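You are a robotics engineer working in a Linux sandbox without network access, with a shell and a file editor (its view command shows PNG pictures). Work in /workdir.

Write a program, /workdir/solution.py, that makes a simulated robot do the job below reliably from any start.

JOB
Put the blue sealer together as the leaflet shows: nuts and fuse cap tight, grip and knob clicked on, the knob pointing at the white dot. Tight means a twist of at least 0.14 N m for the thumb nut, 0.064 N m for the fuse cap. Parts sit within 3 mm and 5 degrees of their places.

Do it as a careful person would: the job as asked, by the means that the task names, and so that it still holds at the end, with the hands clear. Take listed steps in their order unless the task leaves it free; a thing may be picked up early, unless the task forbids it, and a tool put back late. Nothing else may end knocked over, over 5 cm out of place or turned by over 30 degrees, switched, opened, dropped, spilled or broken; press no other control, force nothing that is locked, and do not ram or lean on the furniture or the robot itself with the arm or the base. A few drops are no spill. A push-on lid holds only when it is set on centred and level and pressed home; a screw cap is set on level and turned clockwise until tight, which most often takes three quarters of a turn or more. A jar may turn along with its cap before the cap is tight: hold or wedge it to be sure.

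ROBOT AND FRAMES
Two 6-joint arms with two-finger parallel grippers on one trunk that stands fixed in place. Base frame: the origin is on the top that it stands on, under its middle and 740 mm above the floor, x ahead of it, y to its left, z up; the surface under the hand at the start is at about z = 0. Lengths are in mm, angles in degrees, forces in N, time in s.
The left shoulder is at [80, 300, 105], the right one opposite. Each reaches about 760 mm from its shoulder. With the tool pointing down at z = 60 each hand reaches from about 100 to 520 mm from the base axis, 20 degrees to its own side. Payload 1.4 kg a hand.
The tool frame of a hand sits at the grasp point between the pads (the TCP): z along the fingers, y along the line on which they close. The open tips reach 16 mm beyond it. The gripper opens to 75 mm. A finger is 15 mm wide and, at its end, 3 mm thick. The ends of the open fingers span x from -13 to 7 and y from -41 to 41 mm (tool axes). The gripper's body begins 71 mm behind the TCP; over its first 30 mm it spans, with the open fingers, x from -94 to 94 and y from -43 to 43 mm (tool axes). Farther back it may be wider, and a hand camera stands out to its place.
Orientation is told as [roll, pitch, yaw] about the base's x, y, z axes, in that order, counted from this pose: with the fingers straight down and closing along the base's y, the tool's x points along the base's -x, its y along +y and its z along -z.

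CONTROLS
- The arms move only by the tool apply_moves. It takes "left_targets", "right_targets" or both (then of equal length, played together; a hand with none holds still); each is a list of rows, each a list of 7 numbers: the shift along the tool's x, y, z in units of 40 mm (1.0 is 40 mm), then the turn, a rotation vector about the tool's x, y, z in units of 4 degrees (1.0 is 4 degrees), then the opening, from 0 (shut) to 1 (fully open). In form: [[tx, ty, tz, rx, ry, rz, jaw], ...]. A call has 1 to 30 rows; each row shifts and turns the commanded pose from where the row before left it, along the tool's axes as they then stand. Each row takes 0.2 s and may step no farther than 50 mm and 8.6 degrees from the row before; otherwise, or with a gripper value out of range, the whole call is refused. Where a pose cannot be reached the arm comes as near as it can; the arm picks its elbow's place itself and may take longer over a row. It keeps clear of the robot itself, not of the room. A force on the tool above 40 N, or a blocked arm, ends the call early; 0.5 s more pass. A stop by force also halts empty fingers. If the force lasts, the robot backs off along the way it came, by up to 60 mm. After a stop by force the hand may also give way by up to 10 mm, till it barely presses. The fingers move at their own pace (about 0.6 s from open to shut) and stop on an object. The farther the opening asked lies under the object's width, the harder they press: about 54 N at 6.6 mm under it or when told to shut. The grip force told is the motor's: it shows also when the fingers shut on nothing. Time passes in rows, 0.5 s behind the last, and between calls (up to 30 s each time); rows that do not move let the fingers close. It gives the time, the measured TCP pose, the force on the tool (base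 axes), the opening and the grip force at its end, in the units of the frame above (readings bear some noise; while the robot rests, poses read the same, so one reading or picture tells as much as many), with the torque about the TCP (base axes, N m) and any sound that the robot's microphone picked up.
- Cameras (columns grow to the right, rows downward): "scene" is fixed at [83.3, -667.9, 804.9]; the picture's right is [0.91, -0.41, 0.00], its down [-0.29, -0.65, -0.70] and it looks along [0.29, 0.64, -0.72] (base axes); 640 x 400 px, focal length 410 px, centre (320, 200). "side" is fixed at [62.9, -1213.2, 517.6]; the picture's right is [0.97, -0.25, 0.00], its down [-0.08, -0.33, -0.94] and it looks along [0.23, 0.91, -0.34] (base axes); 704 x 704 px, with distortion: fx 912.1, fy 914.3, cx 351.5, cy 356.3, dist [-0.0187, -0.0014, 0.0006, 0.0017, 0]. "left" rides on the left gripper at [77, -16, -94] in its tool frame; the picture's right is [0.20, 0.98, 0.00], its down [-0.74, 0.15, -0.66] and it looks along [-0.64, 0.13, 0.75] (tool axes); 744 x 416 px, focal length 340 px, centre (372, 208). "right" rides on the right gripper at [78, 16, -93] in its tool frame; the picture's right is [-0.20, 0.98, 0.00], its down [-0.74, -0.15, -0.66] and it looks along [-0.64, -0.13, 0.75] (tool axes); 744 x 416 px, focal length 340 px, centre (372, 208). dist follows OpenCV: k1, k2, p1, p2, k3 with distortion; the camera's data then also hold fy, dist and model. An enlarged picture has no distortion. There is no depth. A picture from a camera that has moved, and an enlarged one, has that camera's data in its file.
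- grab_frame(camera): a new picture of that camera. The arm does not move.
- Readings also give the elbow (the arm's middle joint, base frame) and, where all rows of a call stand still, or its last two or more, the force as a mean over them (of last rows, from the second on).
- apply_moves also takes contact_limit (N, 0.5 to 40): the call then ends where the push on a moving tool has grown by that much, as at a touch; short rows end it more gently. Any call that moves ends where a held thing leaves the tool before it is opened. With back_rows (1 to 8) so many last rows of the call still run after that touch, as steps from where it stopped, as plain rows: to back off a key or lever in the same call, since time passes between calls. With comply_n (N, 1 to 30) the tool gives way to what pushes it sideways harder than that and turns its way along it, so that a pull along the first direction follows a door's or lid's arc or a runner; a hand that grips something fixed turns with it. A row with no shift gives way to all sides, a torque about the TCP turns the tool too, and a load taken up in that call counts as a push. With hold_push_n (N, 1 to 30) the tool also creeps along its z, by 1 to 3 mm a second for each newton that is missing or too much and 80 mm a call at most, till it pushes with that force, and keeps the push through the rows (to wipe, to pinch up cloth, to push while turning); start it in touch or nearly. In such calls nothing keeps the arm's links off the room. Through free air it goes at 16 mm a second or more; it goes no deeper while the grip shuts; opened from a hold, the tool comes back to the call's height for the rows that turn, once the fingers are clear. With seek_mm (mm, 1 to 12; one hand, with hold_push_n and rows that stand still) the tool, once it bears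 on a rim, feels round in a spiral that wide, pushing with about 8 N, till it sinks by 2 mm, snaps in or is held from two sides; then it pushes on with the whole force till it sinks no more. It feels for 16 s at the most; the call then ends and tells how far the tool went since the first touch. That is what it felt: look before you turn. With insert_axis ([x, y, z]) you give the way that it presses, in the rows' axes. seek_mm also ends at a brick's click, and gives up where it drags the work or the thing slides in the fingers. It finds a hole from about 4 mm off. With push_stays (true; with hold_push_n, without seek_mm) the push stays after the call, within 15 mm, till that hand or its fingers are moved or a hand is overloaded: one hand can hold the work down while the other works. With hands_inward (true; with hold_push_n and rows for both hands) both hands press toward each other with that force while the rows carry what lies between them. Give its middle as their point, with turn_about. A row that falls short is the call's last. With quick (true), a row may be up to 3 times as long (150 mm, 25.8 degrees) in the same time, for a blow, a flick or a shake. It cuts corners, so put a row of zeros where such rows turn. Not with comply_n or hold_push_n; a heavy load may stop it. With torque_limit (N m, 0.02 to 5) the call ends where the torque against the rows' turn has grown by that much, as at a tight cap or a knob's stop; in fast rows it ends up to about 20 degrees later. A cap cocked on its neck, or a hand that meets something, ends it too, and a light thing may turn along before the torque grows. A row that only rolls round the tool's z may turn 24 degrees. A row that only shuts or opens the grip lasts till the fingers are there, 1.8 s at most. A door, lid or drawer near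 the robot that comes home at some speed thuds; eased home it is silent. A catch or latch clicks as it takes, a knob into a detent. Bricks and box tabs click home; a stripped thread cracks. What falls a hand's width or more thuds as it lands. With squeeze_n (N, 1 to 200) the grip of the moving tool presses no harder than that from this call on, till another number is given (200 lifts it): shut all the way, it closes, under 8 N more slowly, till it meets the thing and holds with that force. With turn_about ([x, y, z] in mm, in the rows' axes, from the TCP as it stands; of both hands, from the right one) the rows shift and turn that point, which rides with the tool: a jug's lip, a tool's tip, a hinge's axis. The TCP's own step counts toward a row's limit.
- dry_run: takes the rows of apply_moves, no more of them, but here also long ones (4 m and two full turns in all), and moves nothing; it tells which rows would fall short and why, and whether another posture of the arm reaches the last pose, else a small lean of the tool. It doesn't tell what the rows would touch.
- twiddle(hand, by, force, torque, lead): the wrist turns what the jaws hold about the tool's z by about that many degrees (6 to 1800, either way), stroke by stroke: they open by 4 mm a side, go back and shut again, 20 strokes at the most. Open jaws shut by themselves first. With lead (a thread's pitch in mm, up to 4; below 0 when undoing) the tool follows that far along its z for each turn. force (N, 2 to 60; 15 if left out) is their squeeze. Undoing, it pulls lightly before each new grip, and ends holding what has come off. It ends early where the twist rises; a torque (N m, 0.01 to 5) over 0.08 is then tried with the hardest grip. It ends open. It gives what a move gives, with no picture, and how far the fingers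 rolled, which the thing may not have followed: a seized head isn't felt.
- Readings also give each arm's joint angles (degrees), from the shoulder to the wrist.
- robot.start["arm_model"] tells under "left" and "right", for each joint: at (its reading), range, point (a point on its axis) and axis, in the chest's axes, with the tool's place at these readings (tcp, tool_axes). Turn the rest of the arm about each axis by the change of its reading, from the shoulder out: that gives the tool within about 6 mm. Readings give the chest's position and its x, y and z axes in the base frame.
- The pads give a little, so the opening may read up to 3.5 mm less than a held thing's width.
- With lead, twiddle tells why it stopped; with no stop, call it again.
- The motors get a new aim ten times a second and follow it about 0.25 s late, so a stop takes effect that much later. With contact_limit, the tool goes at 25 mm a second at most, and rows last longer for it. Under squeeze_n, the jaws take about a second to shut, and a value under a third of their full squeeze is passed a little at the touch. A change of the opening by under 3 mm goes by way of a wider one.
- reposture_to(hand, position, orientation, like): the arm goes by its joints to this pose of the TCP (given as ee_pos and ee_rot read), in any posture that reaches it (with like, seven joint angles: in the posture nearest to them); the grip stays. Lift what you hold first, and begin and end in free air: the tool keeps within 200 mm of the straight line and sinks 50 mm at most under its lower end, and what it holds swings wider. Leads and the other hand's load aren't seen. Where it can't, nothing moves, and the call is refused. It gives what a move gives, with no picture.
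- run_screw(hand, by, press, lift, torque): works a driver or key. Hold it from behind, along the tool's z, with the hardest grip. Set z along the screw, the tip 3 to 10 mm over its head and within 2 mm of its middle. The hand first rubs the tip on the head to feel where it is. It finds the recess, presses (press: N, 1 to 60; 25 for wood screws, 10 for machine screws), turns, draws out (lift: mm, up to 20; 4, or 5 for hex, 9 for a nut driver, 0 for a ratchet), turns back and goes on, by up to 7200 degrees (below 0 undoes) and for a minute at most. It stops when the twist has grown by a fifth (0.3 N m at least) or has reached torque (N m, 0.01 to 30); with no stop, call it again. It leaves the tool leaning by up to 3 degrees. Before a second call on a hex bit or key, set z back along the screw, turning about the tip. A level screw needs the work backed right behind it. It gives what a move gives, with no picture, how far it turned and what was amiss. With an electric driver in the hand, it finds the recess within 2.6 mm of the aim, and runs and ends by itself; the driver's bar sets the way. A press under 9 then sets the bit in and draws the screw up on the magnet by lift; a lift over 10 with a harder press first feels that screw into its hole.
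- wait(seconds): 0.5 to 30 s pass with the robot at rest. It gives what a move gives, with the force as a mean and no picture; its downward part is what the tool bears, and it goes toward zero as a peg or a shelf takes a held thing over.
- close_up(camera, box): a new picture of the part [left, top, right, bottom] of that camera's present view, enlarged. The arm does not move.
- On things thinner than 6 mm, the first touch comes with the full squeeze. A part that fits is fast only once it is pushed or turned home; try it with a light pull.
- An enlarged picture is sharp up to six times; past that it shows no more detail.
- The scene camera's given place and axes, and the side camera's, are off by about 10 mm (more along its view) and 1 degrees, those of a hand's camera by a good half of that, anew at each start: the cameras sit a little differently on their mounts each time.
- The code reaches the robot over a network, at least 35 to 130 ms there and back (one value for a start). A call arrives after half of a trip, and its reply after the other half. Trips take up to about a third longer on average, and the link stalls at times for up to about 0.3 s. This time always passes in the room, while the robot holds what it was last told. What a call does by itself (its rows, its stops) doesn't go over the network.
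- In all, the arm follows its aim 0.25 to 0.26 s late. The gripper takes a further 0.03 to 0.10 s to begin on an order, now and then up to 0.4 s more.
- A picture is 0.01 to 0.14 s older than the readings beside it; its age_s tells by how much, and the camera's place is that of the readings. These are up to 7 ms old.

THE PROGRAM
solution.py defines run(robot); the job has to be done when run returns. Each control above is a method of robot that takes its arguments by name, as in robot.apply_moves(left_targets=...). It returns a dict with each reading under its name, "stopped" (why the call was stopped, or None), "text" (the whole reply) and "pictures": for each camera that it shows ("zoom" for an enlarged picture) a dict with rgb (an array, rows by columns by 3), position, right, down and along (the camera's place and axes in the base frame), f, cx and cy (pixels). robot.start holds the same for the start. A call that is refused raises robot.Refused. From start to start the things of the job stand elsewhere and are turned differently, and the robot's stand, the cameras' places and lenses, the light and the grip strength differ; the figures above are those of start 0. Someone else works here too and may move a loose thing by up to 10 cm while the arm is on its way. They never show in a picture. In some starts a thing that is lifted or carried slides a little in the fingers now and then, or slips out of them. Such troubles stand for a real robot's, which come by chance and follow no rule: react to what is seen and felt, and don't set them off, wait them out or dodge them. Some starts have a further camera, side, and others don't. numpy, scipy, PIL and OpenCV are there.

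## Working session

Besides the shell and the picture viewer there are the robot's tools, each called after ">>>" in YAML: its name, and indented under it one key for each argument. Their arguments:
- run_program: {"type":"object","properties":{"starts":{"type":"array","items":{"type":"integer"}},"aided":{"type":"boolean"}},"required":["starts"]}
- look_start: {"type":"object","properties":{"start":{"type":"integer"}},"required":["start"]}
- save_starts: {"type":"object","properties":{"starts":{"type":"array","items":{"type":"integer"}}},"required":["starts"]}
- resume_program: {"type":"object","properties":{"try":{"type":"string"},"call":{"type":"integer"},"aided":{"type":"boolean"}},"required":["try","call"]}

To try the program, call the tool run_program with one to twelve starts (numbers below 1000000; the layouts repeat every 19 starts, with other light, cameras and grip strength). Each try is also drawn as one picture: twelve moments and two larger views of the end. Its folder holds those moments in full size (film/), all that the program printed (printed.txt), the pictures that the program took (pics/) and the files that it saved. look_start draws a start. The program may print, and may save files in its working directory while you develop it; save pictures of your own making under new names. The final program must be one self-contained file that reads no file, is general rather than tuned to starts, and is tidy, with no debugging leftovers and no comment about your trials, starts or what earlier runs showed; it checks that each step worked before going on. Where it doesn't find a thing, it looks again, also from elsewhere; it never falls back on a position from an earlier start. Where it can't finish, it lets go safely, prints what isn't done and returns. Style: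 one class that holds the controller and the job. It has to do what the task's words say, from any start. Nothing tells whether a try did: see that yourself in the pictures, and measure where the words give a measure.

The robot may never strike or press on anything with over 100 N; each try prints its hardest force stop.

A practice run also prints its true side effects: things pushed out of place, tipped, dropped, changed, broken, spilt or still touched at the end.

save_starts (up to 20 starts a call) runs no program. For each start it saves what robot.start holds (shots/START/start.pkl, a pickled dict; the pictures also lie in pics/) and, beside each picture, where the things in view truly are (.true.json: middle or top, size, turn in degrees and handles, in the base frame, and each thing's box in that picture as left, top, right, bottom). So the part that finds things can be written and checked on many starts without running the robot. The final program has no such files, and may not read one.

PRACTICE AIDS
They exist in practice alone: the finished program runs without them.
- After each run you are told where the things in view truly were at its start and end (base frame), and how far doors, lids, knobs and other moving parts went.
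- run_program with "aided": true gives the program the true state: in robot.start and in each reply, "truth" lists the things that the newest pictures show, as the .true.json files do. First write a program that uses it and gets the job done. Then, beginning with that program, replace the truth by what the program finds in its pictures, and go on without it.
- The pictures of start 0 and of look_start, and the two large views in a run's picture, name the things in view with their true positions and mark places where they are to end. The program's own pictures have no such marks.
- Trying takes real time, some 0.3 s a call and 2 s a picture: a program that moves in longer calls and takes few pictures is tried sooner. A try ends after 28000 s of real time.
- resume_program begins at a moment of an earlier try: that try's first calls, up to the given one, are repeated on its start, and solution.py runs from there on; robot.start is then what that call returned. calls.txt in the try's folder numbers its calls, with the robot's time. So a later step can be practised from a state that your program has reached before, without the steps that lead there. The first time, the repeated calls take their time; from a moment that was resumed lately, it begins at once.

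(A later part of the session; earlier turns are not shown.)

View /workdir/pics/s.png

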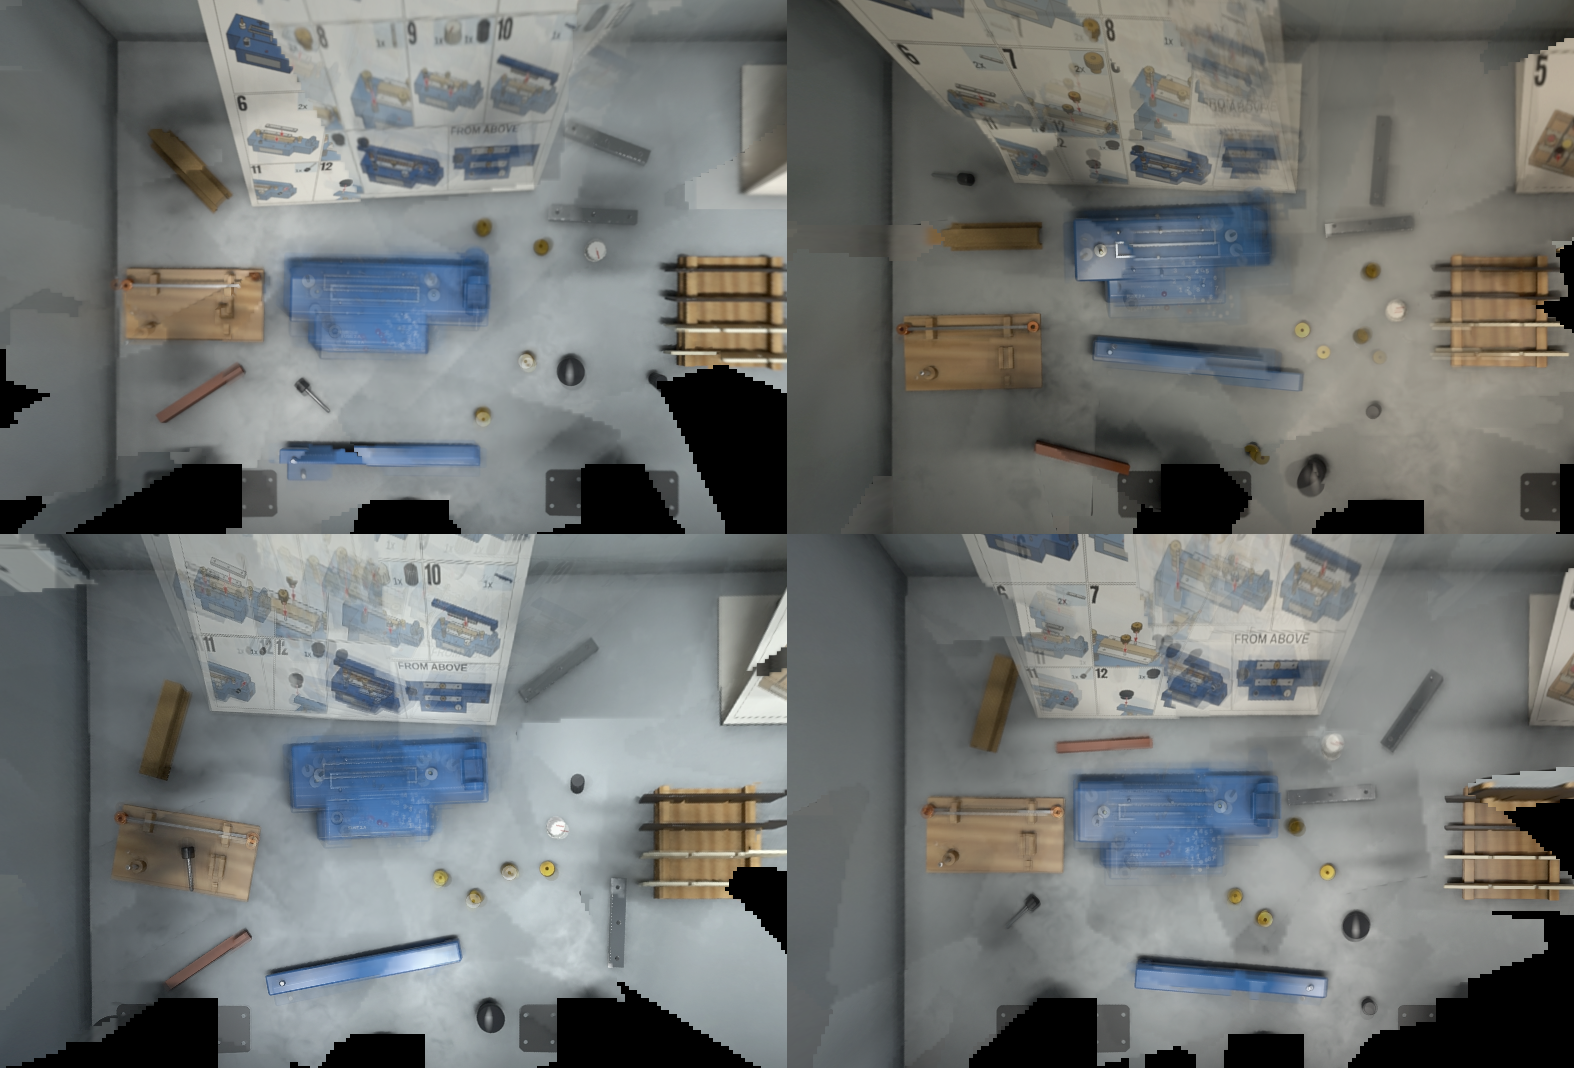

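```bash
cd /workdir && ls . dev src runs && wc -l src/*.py dev/*.py && cat src/a_geometry.py
```

```text
.:
__pycache__
dev
pics
runs
shots
solution.py
src
start0
truth_tab.py

dev:
__pycache__
acq.py
armerr.py
armerr2.py
armerr7.pkl
base5.pkl
base7.pkl
build.py
c1.py
c2.py
c3.py
c4.py
cal.pkl
cal_base.py
cal_base2.py
cal_base3.py
cal_base4.py
cal_finger.py
cal_parts.py
calib.py
cams5.pkl
fr.py
harness.py
kin.py
lib.py
mk.sh
models.py
rob.py
sight.pkl
t1.py
t2.py
t3.py
top.py
tri.py
tri2.py
u.py
util.py
vis.py
x1.py

runs:
002_start1
003_start1
004_start1
005_start5
006_start5
007_start1
008_start0
009_start0
009_start3
010_start1
010_start11
010_start12
010_start13
010_start14
010_start16
010_start18
010_start2
010_start4
010_start6
010_start7
010_start9

src:
a_geometry.py
b_vision.py
c_models.py
d_job.py
   160 src/a_geometry.py
   250 src/b_vision.py
    38 src/c_models.py
   301 src/d_job.py
    13 dev/acq.py
    20 dev/armerr.py
    26 dev/armerr2.py
     5 dev/build.py
    16 dev/c1.py
    38 dev/c2.py
    39 dev/c3.py
    13 dev/c4.py
    24 dev/cal_base.py
    23 dev/cal_base2.py
    26 dev/cal_base3.py
     6 dev/cal_base4.py
    29 dev/cal_finger.py
    32 dev/cal_parts.py
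    31 dev/calib.py
    11 dev/fr.py
    26 dev/harness.py
    38 dev/kin.py
   749 dev/lib.py
    18 dev/models.py
    46 dev/rob.py
    15 dev/t1.py
    15 dev/t2.py
    16 dev/t3.py
    14 dev/top.py
    39 dev/tri.py
    14 dev/tri2.py
    79 dev/u.py
    25 dev/util.py
   210 dev/vis.py
    13 dev/x1.py
  2418 total
"""Puts the blue sealer together with two arms.

Every thing is modelled as a few convex bodies whose edges are fitted to the hand cameras' pictures.
The fingers calibrate the cameras' mounts and the sealer's base calibrates the arms. Each part is then
found, picked, measured in the hand, set in its place and checked, in the order of the leaflet.
Lengths are in mm and angles in degrees; a pose is a 4 x 4 matrix.
"""
import itertools
from types import SimpleNamespace

import cv2
import numpy as np
from scipy import fft
from scipy.optimize import least_squares
from scipy.spatial import ConvexHull
from scipy.spatial.transform import Rotation

# ---------------------------------------------------------------- geometry

X, Y, Z = range(3)
SAME = np.eye(4)
DOWN = np.diag([-1.0, 1, -1, 1])


def shift(x=0.0, y=0.0, z=0.0):
    offset = np.stack(np.broadcast_arrays(x, y, z), -1)
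    pose = np.tile(SAME, offset.shape[:-1] + (1, 1))
    pose[..., :3, 3] = offset
    return pose


def turn(axis, degrees):
    angle = np.radians(degrees)
    pose = np.tile(SAME, angle.shape + (1, 1))
    a, b = (axis + 1) % 3, (axis + 2) % 3
    pose[..., a, a] = pose[..., b, b] = np.cos(angle)
    pose[..., a, b], pose[..., b, a] = -np.sin(angle), np.sin(angle)
    return pose


def nudge(step):
    """The motion given by a shift and a rotation vector."""
    step = np.asarray(step, float)
    pose = shift(*step.T[:3])
    pose[..., :3, :3] = Rotation.from_rotvec(step[..., 3:], degrees=True).as_matrix()
    return pose


def step_between(one, other):
    """The shift and rotation vector, in the axes of one pose, that lead to the other."""
    pose = inverse(one) @ other
    return np.concatenate([pose[..., :3, 3], Rotation.from_matrix(pose[..., :3, :3]).as_rotvec(degrees=True)], -1)


def inverse(pose):
    return np.linalg.inv(pose)


def apply(pose, points):
    return np.asarray(points, float) @ np.swapaxes(pose[..., :3, :3], -1, -2) + pose[..., None, :3, 3]


def place_of(pose):
    return pose[..., :3, 3]


def yaw_of(pose):
    return np.degrees(np.arctan2(pose[..., 1, 0], pose[..., 0, 0]))


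def length(vector):
    return np.linalg.norm(vector, axis=-1)


def unit(vector):
    return vector / np.maximum(length(vector), 1e-9)[..., None]


def grid(*values):
    """All combinations of the given values, one to a row."""
    return np.stack(np.meshgrid(*values, indexing="ij"), -1).reshape(-1, len(values)).astype(float)


# ---------------------------------------------------------------- the arms

SIDES = {"left": 1, "right": -1}
OTHER = {"left": "right", "right": "left"}
ROOTS = {hand: shift(60, 300 * side, 105) for hand, side in SIDES.items()}
LOWEST = np.array([-148, -88, -74, -178, -88, -118.0])
HIGHEST = np.array([148, 118, 85, -2, 88, 118.0])
LINKS = ((Y, (20, 0, 0)), (Y, (0, 0, 264)), (Y, (245, 0, 60)), (X, (0, 0, -74)), (Z, (0, 0, 0)))
FLANGE = shift(-44, 0, -166.3) @ DOWN


def links(root, joints):
    """The poses of an arm's links, from the shoulder to the tool."""
    poses = [root @ turn(Z, joints[..., 0])]
    for i, (axis, offset) in enumerate(LINKS, 1):
        poses.append(poses[-1] @ shift(*offset) @ turn(axis, joints[..., i]))
    return poses + [poses[-1] @ FLANGE]


def tool_at(root, joints):
    return links(root, joints)[-1]


def joints_for(root, tool):
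    """The joint angles that bring the tool to a pose; not numbers where it is out of reach."""
    wrist = inverse(root) @ tool @ inverse(FLANGE)
    x, y, z = np.moveaxis(place_of(wrist), -1, 0)
    swing = np.degrees(np.arctan2(y, x))
    axes = turn(Z, -swing) @ wrist
    pitch = np.arctan2(axes[..., 0, 2], axes[..., 2, 2])
    out, up = np.hypot(x, y) - 20 + 74 * np.sin(pitch), z + 74 * np.cos(pitch)
    span, upper, fore = np.hypot(out, up), 264, np.hypot(245, 60)
    with np.errstate(invalid="ignore"):
        shoulder = np.arctan2(out, up) - np.arccos((upper ** 2 + span ** 2 - fore ** 2) / (2 * upper * span))
        elbow = np.arccos((span ** 2 - upper ** 2 - fore ** 2) / (2 * upper * fore)) - np.arctan2(245, 60)
    lean, roll = -np.arcsin(np.clip(axes[..., 1, 2], -1, 1)), np.arctan2(axes[..., 1, 0], axes[..., 1, 1])
    return np.degrees(np.stack([np.radians(swing), shoulder, elbow, pitch - shoulder - elbow, lean, roll], -1))


def read_tool(reply, hand):
    roll, pitch, yaw = reply[hand + "_ee_rot"]
    return shift(*reply[hand + "_ee_pos"]) @ turn(Z, yaw) @ turn(Y, pitch) @ turn(X, roll) @ DOWN


def read_joints(reply, hand):
    """The joint angles, worked out from the tool's pose, which is told more finely than they are."""
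    return joints_for(ROOTS[hand], read_tool(reply, hand))


def beads(start, end, radius, count):
    return np.c_[np.linspace(start, end, count), np.full(count, radius)]


# Balls (x, y, z, radius) that fill the links, by the link's number, and a finger, from its pad outward.
LINK_BALLS = {
    1: beads((0, 0, 40), (0, 0, 264), 42, 6),
    2: beads((0, 0, 60), (245, 0, 60), 40, 7),
    3: beads((50, 0, -74), (72, 0, -74), 42, 2),
    6: np.r_[beads((-44, 0, -170), (-44, 0, -105), 35, 3), beads((-10, 0, -120), (55, 0, -103), 12, 4),
             beads((6, -32, -76), (6, 32, -76), 15, 4), beads((-82, -32, -82), (-82, 32, -82), 19, 4)],
}
CAMERA_BALL = (80, -16, -100, 22)
FINGER_BALLS = np.r_[beads((4, 1.4, 15), (-4, 1.4, 15), 1.4, 4), beads((4.5, 2, 9), (-8, 2, 9), 2, 4),
                     beads((4.5, 2.6, 1), (-14, 2.6, 1), 2.6, 4), beads((4, 3.6, -10), (-22, 3.6, -10), 3.6, 4),
                     beads((2, 6, -24), (-32, 5, -24), 6, 4), beads((0, 10, -42), (-48, 7, -42), 9, 4),
                     beads((-2, 12, -60), (-88, 6, -62), 12, 5)]


def arm_balls(hand, root, joints, opening, load=()):
    """The middles and radii of the balls that fill an arm, its fingers and, last, what they hold."""
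    poses = links(root, joints)
    fingers = [(FINGER_BALLS + [0, opening / 2, 0, 0]) * [1, side, 1, 1] for side in (1, -1)]
    camera = np.multiply([CAMERA_BALL], [1, SIDES[hand], 1, 1])
    groups = list(LINK_BALLS.items()) + [(6, np.vstack([camera, *fingers, np.reshape(load, (-1, 4))]))]
    middles = np.concatenate([apply(poses[link], balls[:, :3]) for link, balls in groups], -2)
    return middles, np.concatenate([balls[:, 3] for _, balls in groups])
```

```bash
cd /workdir && cat src/b_vision.py src/c_models.py
```

```text
# ---------------------------------------------------------------- bodies and pictures

# What makes a material stand out from what lies round it: weights on the logarithms of red, green and blue.
TINTS = {"blue": (-1, 0, 1), "unblue": (1, 0, -1), "brass": (0.5, 0.5, -1), "red": (1, -0.5, -0.5),
         "black": (-0.4, -0.4, -0.2), "white": (0.6, 0.4, 0), "any": (0, 0, 0)}


def solid(corners, tint=None, soft=0.0, creases=False, weight=1.0):
    """A convex body: the hull of its corners, grown by `soft`. Without a tint it only hides things."""
    corners = np.asarray(corners, float)
    hull = ConvexHull(corners)
    face, gone = np.nonzero(hull.neighbors > np.arange(len(hull.neighbors))[:, None])
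    one, other = hull.equations[face, :3], hull.equations[hull.neighbors[face, gone], :3]
    a, b = (corners[hull.simplices[face, (gone + k) % 3]] for k in (1, 2))
    cuts = (length(b - a) // 8 + 1).astype(int) * ((one * other).sum(1) < 0.99999)
    edge = np.repeat(np.arange(len(cuts)), cuts)
    pieces = (b - a)[edge] / cuts[edge, None]
    starts = a[edge] + pieces * (np.arange(len(edge)) - (np.cumsum(cuts) - cuts)[edge])[:, None]
    low, high = corners.min(0) - soft, corners.max(0) + soft
    return SimpleNamespace(tint=tint, soft=soft, creases=creases, weight=weight, middle=(low + high) / 2,
                           half=(high - low) / 2, planes=np.unique(hull.equations.round(5), axis=0) - [0, 0, 0, soft],
                           starts=starts, pieces=pieces, one=one[edge], other=other[edge])


def box(x, y, z, tint=None, soft=0.0, **more):
    return solid(grid(*[(min(span) + soft, max(span) - soft) for span in (x, y, z)]), tint, soft, **more)


def lathe(at, profile, tint=None, axis=Z, **more):
    """A round body about the line through `at`; the profile lists (radius, height)."""
    corners = [(r * np.cos(a), r * np.sin(a), h) for r, h in profile for a in np.arange(36) * np.pi / 18]
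    return solid(np.roll(corners, axis - Z, axis=1) + at, tint, **more)


def rod(at, radius, low, high, tint=None, bevel=0.0, **more):
    return lathe(at, [(radius, low), (radius, high - bevel), (radius - bevel, high)], tint, **more)


def disc(at, radius, tint="any", **more):
    """A round mark, or the mouth of a hole."""
    return rod(at, radius, -0.02, 0.02, tint, **more)


def edges_of(body, eye, focal, spacing):
    """Points about `spacing` pixels apart on the edges seen from `eye`, their normals, and which are on the rim."""
    rays = body.starts - eye
    first, second = (body.one * rays).sum(1) < 0, (body.other * rays).sum(1) < 0
    rim = first != second
    keep = np.flatnonzero(rim | first & second & ((body.one * body.other).sum(1) < 0.5) & body.creases)
    across = np.cross(body.pieces[keep], unit(rays[keep]))
    pixels = length(across) * focal / length(rays[keep])
    total = np.r_[0, np.cumsum(pixels)]
    marks = np.arange(spacing / 2, total[-1], spacing)
    i = np.searchsorted(total, marks) - 1
    edge = keep[i]
    normals = unit(across[i])
    normals *= np.sign((normals * (body.one + body.other)[edge]).sum(1))[:, None]
    points = body.starts[edge] + body.pieces[edge] * ((marks - total[i]) / pixels[i])[:, None]
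    return points + body.soft * normals * rim[edge, None], normals, rim[edge]


def hidden_by(body, eye, points, margin=0.0):
    far = length(points - eye)
    rays = (points - eye) / far[:, None]
    middle = body.middle - eye
    hit = middle @ middle - (rays @ middle) ** 2 < (length(body.half) + 2 * margin) ** 2
    if hit.any():
        slope = rays[hit] @ body.planes[:, :3].T
        cut = (margin - body.planes[:, :3] @ eye - body.planes[:, 3]) / np.where(abs(slope) < 1e-9, 1e-9, slope)
        enter, leave = np.where(slope <= -1e-9, cut, 0).max(1), np.where(slope > -1e-9, cut, np.inf).min(1)
        hit[hit] = (enter < leave) & (enter < far[hit] - 0.4)
    return hit


def make_view(picture, camera, blockers=()):
    """A picture with its camera's pose and the things (bodies, pose, margin) that may block the sight."""
    rgb = np.asarray(picture["rgb"], np.float32)
    return SimpleNamespace(rgb=rgb, focal=picture["f"], centre=np.array([picture["cx"], picture["cy"]]) - 0.5,
                           size=np.array(rgb.shape[1::-1]), camera=camera, blockers=list(blockers), fields={})


def project(view, points):
    local = apply(inverse(view.camera), points)
    return local[..., :2] / np.maximum(local[..., 2:], 1e-3) * view.focal + view.centre


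def in_sight(view, points):
    pixels = project(view, points)
    seen = ((pixels > 3) & (pixels < view.size - 4)).all(1)
    for bodies, pose, margin in view.blockers:
        back = inverse(pose)
        eye, local = place_of(back @ view.camera), apply(back, points)
        for body in bodies:
            seen[seen] = ~hidden_by(body, eye, local[seen], margin)
    return seen


def on_level(view, pixel, z):
    ray = view.camera[:3, :3] @ np.r_[(pixel - view.centre) / view.focal, 1]
    return place_of(view.camera) + ray * (z - view.camera[2, 3]) / min(ray[2], -0.05)


def sample(image, pixels):
    pixels = np.asarray(pixels, np.float32)
    return cv2.remap(image, pixels[..., 0], pixels[..., 1], cv2.INTER_LINEAR, borderMode=cv2.BORDER_REPLICATE)


def outline(view, bodies, pose, spacing=4.0):
    """The edges of a model that a view should show."""
    eye = place_of(inverse(pose) @ view.camera)
    found = {i: edges_of(body, eye, view.focal, spacing) for i, body in enumerate(bodies) if body.tint}
    owner = np.concatenate([np.full(len(edges[0]), i) for i, edges in found.items()])
    points, normals, rim = (np.concatenate(x) for x in zip(*found.values()))
    seen = in_sight(view, apply(pose, points))
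    for i, body in enumerate(bodies):
        test = seen & (owner != i)
        seen[test] = ~hidden_by(body, eye, points[test])
    owner, points = owner[seen], points[seen]
    return SimpleNamespace(view=view, owner=owner, points=points, pixels=project(view, apply(pose, points)),
                           normals=unit(normals[seen] @ (inverse(view.camera) @ pose)[:2, :3].T),
                           weights=np.array([body.weight for body in bodies])[owner],
                           tints=np.array([TINTS[body.tint or "any"] for body in bodies])[owner] * rim[seen, None])


def trace(edges, reach):
    """Adds to an outline the edges that its picture shows across it, up to `reach` pixels away."""
    steps = np.arange(-reach - 3, reach + 4)
    lines = edges.pixels[:, None] + steps[:, None] * edges.normals[:, None]
    beside = edges.normals[:, None, ::-1] * [1, -1]
    colour = sum(sample(edges.view.rgb, lines + k * beside) for k in (-1.2, 0, 1.2)) / 3
    slope = length(colour[:, 3:-1] - colour[:, 1:-3])
    before, peak, after = slope[:, :-2], slope[:, 1:-1], slope[:, 2:]
    contrast = (peak / (colour[:, 3:-3].mean(2) + 25)) ** 2
    tint = np.einsum("nlc,nc->nl", np.log(colour + 8), edges.tints)
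    stands_out = np.where(edges.tints.any(1)[:, None], np.clip((tint[:, :-6] - tint[:, 6:]) / 0.2, 0, 1), 1)
    edges.strength = ((peak > before) & (peak >= after)) * stands_out * contrast / (contrast + 0.12 ** 2)
    edges.offsets = steps[3:-3] + np.clip((before - after) / np.minimum(2 * (before + after - 2 * peak), -1e-6), -0.5, 0.5)
    return edges


def match(edges, pose, blur):
    """How far each point lies from its edge (pixels), how surely, and how that changes with the pose."""
    local = inverse(edges.view.camera) @ pose
    points = apply(local, edges.points)
    flat = points[:, :2] / points[:, 2:]
    gaps = edges.offsets - ((flat * edges.view.focal + edges.view.centre - edges.pixels) * edges.normals).sum(1)[:, None]
    odds = edges.strength * np.exp(-0.5 * (gaps / blur) ** 2)
    total = odds.sum(1)
    push = np.c_[edges.normals, -(flat * edges.normals).sum(1)] * edges.view.focal / points[:, 2:] @ local[:3, :3]
    return (odds * gaps).sum(1) / (total + 1e-9), 1.2 * total / (total + 0.2), np.c_[push, np.radians(np.cross(edges.points, push))]


def fit(views, bodies, guess, slack, reach=6.0, start=None):
    """Fits a model's edges to pictures. `slack` is how far the guess may be off along and about its axes
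    and `reach` how many pixels to search. Gives the pose and the share of its edges that were met."""
    pose = guess if start is None else start
    stiffness = np.diag(1 / np.square(slack))
    for stage in np.geomspace(reach, 2.5, 2 + int(np.log2(reach / 2.5))):
        outlines = [outline(view, bodies, pose) for view in views]
        outlines = [trace(edges, int(1.5 * stage + 1)) for edges in outlines if len(edges.points)]
        if not outlines:
            return guess, 0.0
        weights = np.concatenate([edges.weights for edges in outlines])
        for blur in np.geomspace(stage / 1.5, stage / 3, 6):
            gap, sure, change = (np.concatenate(x) for x in zip(*(match(edges, pose, blur) for edges in outlines)))
            trust = sure * weights / (2 * blur) ** 2
            pull = change.T @ (trust * gap) - stiffness @ step_between(guess, pose)
            pose = pose @ nudge(np.linalg.solve(change.T * trust @ change + stiffness, pull))
    return pose, float(sure @ weights / max(weights.sum(), 20))


def edge_field(logs, tint, blur):
    """Which way a tint falls off at each pixel, as complex numbers up to 1; without a tint, with doubled angles."""
    level = cv2.GaussianBlur(logs @ np.float32(tint if any(tint) else (0.4, 0.4, 0.2)), (0, 0), blur)
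    fall = -(cv2.Sobel(level, -1, 1, 0) + 1j * cv2.Sobel(level, -1, 0, 1)) * (blur + 0.5) / 8
    fall = fall / np.hypot(abs(fall), 0.08 if any(tint) else 0.04)
    return fall if any(tint) else fall ** 2


def search(views, bodies, pose, steps, blur):
    """Of the poses that the steps lead to, the one whose edges the pictures bear out best, and how well."""
    poses, scores = pose @ nudge(steps), np.zeros(len(steps))
    for view in views:
        edges, frames = outline(view, bodies, pose, 2 + 2 * blur), np.float32(inverse(view.camera) @ poses)
        for tint in map(tuple, np.unique(edges.tints, axis=0)):
            if (tint, blur) not in view.fields:
                view.fields[tint, blur] = np.pad(edge_field(np.log(view.rgb + 8), tint, blur), 1)
            field, some = view.fields[tint, blur], (edges.tints == tint).all(1)
            x, y, z = (frames[:, row] @ np.float32(np.c_[edges.points[some], np.ones(some.sum())]).T for row in range(3))
            u, v = ((p / z * view.focal + float(middle + 1.5)).clip(0, int(size) + 1).astype(np.int32)
                    for p, middle, size in zip((x, y), view.centre, view.size))
            normals = (edges.normals[some] @ [1, -1j]) ** (1 if any(tint) else 2) * edges.weights[some]
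            scores += (field.take(v * field.shape[1] + u) @ np.complex64(normals)).real
    return poses[scores.argmax()], scores.max()


def steps_round(pose, view, across, depth=(0,), tilt=(0,), yaw=(0,), along=None):
    """Trial steps from a pose: along and across the thing, up and down the line of sight, and turns."""
    steps = grid(across if along is None else along, across, depth, tilt, tilt, yaw)
    steps[:, :3] = steps[:, :3] * [1, 1, 0] + steps[:, 2:3] * unit(place_of(inverse(pose) @ view.camera))
    return steps


def spaced(limit, step):
    return np.arange(-(limit // step), limit // step + 1) * float(step)


def scan(views, bodies, rest, area, period, count):
    """The likeliest places on the table for a model that lies as `rest` says, with their scores.
    The pictures are laid flat at the height of its outline, which is then tried at every place and turn."""
    above = SimpleNamespace(camera=shift(0, 0, 3000) @ turn(X, 180), focal=3000, centre=np.array([500, 500]),
                            size=np.array([1000, 1000]), blockers=[])
    edges = outline(above, bodies, rest, 2)
    points = apply(rest, edges.points)
    level, radius = np.median(points[:, 2]), length(points[:, :2]).max()
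    scale = max(1.5, radius / 32)
    near = abs(points[:, 2] - level) < 12
    spots, normals = points[near, :2] @ [1, 1j] / scale, edges.normals[near] @ [1, -1j]
    tints, weights = edges.tints[near], edges.weights[near] / edges.weights[near].sum()
    xs, ys = (np.arange(*span, scale) for span in area)
    cells = grid(ys, xs, [level])[:, [1, 0, 2]].reshape(len(ys), len(xs), 3)
    flats = []
    for view in views:
        coarse = cells[::4, ::4]
        steep = unit(place_of(view.camera) - coarse)[..., 2].clip(0) ** 2 / length(place_of(view.camera) - coarse)
        worth = cv2.erode(in_sight(view, coarse.reshape(-1, 3)).reshape(steep.shape) * steep, np.ones((2, 2)))
        if worth.any():
            flats.append((np.log(sample(view.rgb, project(view, cells)) + 8), cv2.resize(worth, (len(xs), len(ys)))))
    if not flats:
        return []
    total = sum(worth for _, worth in flats) + 1e-5
    half = int(radius / scale) + 2
    shape = [fft.next_fast_len(side + half) for side in total.shape]
    spectra = {tuple(tint): fft.fft2(np.complex64(sum(edge_field(logs, tint, 0.9) * worth for logs, worth in flats) / total), shape)
               for tint in np.unique(tints, axis=0)}
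    best, yaws = np.zeros(total.shape), np.zeros(total.shape)
    for yaw in np.arange(0, period, np.degrees(2 * scale / radius)):
        spin, product = np.exp(1j * np.radians(yaw)), 0
        for tint, spectrum in spectra.items():
            some = (tints == tint).all(1)
            at, stamp = (spots[some] * spin).round(), np.zeros(shape, np.complex64)
            np.add.at(stamp, (at.imag.astype(int), at.real.astype(int)), weights[some] * (normals[some] * spin) ** (1 if any(tint) else 2))
            product = product + spectrum * fft.fft2(stamp).conj()
        score = fft.ifft2(product).real[:len(ys), :len(xs)]
        best, yaws = np.maximum(best, score), np.where(score > best, yaw, yaws)
    peaks = np.argwhere((best == cv2.dilate(best, np.ones((half // 2 + 5,) * 2))) & (best > 0.1))
    peaks = sorted(map(tuple, peaks), key=lambda peak: -best[peak])[:count]
    return [(shift(*cells[peak][:2]) @ turn(Z, yaws[peak]) @ rest, best[peak]) for peak in peaks]


# ---------------------------------------------------------------- models

def hand_bodies(opening):
    """The fingers and the gripper's body in the tool's frame."""
    tip = [(3.8, 0, 16.3), (-4.7, 0, 16.3), (5.55, 2.75, 15), (-4.7, 2.75, 15)]
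    knee = [(8.4, 0.1, -11.9), (5.9, 7.35, -11.9), (-27.3, 0.1, -11.9), (-27.3, 6.35, -11.9)]
    root = [(6.95, 3.25, -50.9), (6.95, 22.6, -50.9), (-62.7, 3.25, -50.9), (-62.7, 12, -50.9)]
    slide = [(x, y, z) for x, wide in ((9, 24), (-95, 12)) for y in (1.5, wide) for z in (-53, -72)]
    bodies = [box((-95, 24), (-46, 46), (-90, -67))]
    for side in (1, -1):
        for corners, tint in ((tip + knee, "black"), (knee + root, "black"), (slide, None)):
            bodies.append(solid(np.add(corners, (0, opening / 2, 0)) * (1, side, 1), tint))
    return bodies


def base_bodies():
    """The sealer's base. Origin: on its top, midway between the terminals; x to the hinge, y to the back."""
    bodies = [box((-125, 165), (-40, 39.9), (-47.5, 0), "blue", 4.3), box((-85, 85.9), (-88, -30), (-47.5, 0), "blue", 4.3),
              box((-73, 73), (-9.6, 9.6), (0, 4)), rod((-58, -62, 0), 7.95, 0, 16, "unblue", 0.3),
              disc((-58, -62, 16), 3.75), rod((55, -62, 0), 2.95, 0, 11.5, "any", 1),
              disc((55, -82, 0), 2.5, "white"), disc((5, -72, 0.3), 4, "red")]
    for side in (-1, 1):
        cheek = [(145 + 12 * np.cos(a), y * side, 27.7 + 12 * np.sin(a)) for a in np.linspace(0, np.pi, 19) for y in (15, 23)]
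        bodies += [rod((92 * side, 0, 0), 7.9, 0, 8, "white", 0.4), rod((92 * side, 0, 0), 2.4, 8, 24.4, "brass", 0.7),
                   rod((0, 25.5 * side, 0), 2.4, 0, 18.6, "any", 0.7),
                   rod((52 * side, 25.5, 0), 2.4, 0, 6.2, "any", 1), rod((52 * side, -25.5, 0), 2.4, 0, 6.2, "any", 1),
                   box((145 + 12 * side, 145 + 15.5 * side), (-15, 15), (0, 27)),
                   solid(cheek + [(x, y * side, 0) for x in (133, 157) for y in (15, 23)], "any", creases=True),
                   disc((145, 15 * side, 27.7), 3.5, axis=Y), disc((145, 23 * side, 27.7), 3.5, axis=Y)]
    return bodies


BASE, BASE_HEIGHT = base_bodies(), 50
LINK_BODIES = {1: [box((-38, 38), (-38, 38), (-20, 300))], 2: [box((-35, 280), (-38, 38), (-35, 98))],
               3: [box((-35, 105), (-38, 38), (-110, 0))], 6: [box((-98, 98), (-62, 62), (-200, 16))]}
STAND = [box((-55, 55), (-55, 55), (0, 900))] + [box((15, 105), (y - 45, y + 45), (0, 140)) for y in (-300, 300)]
```

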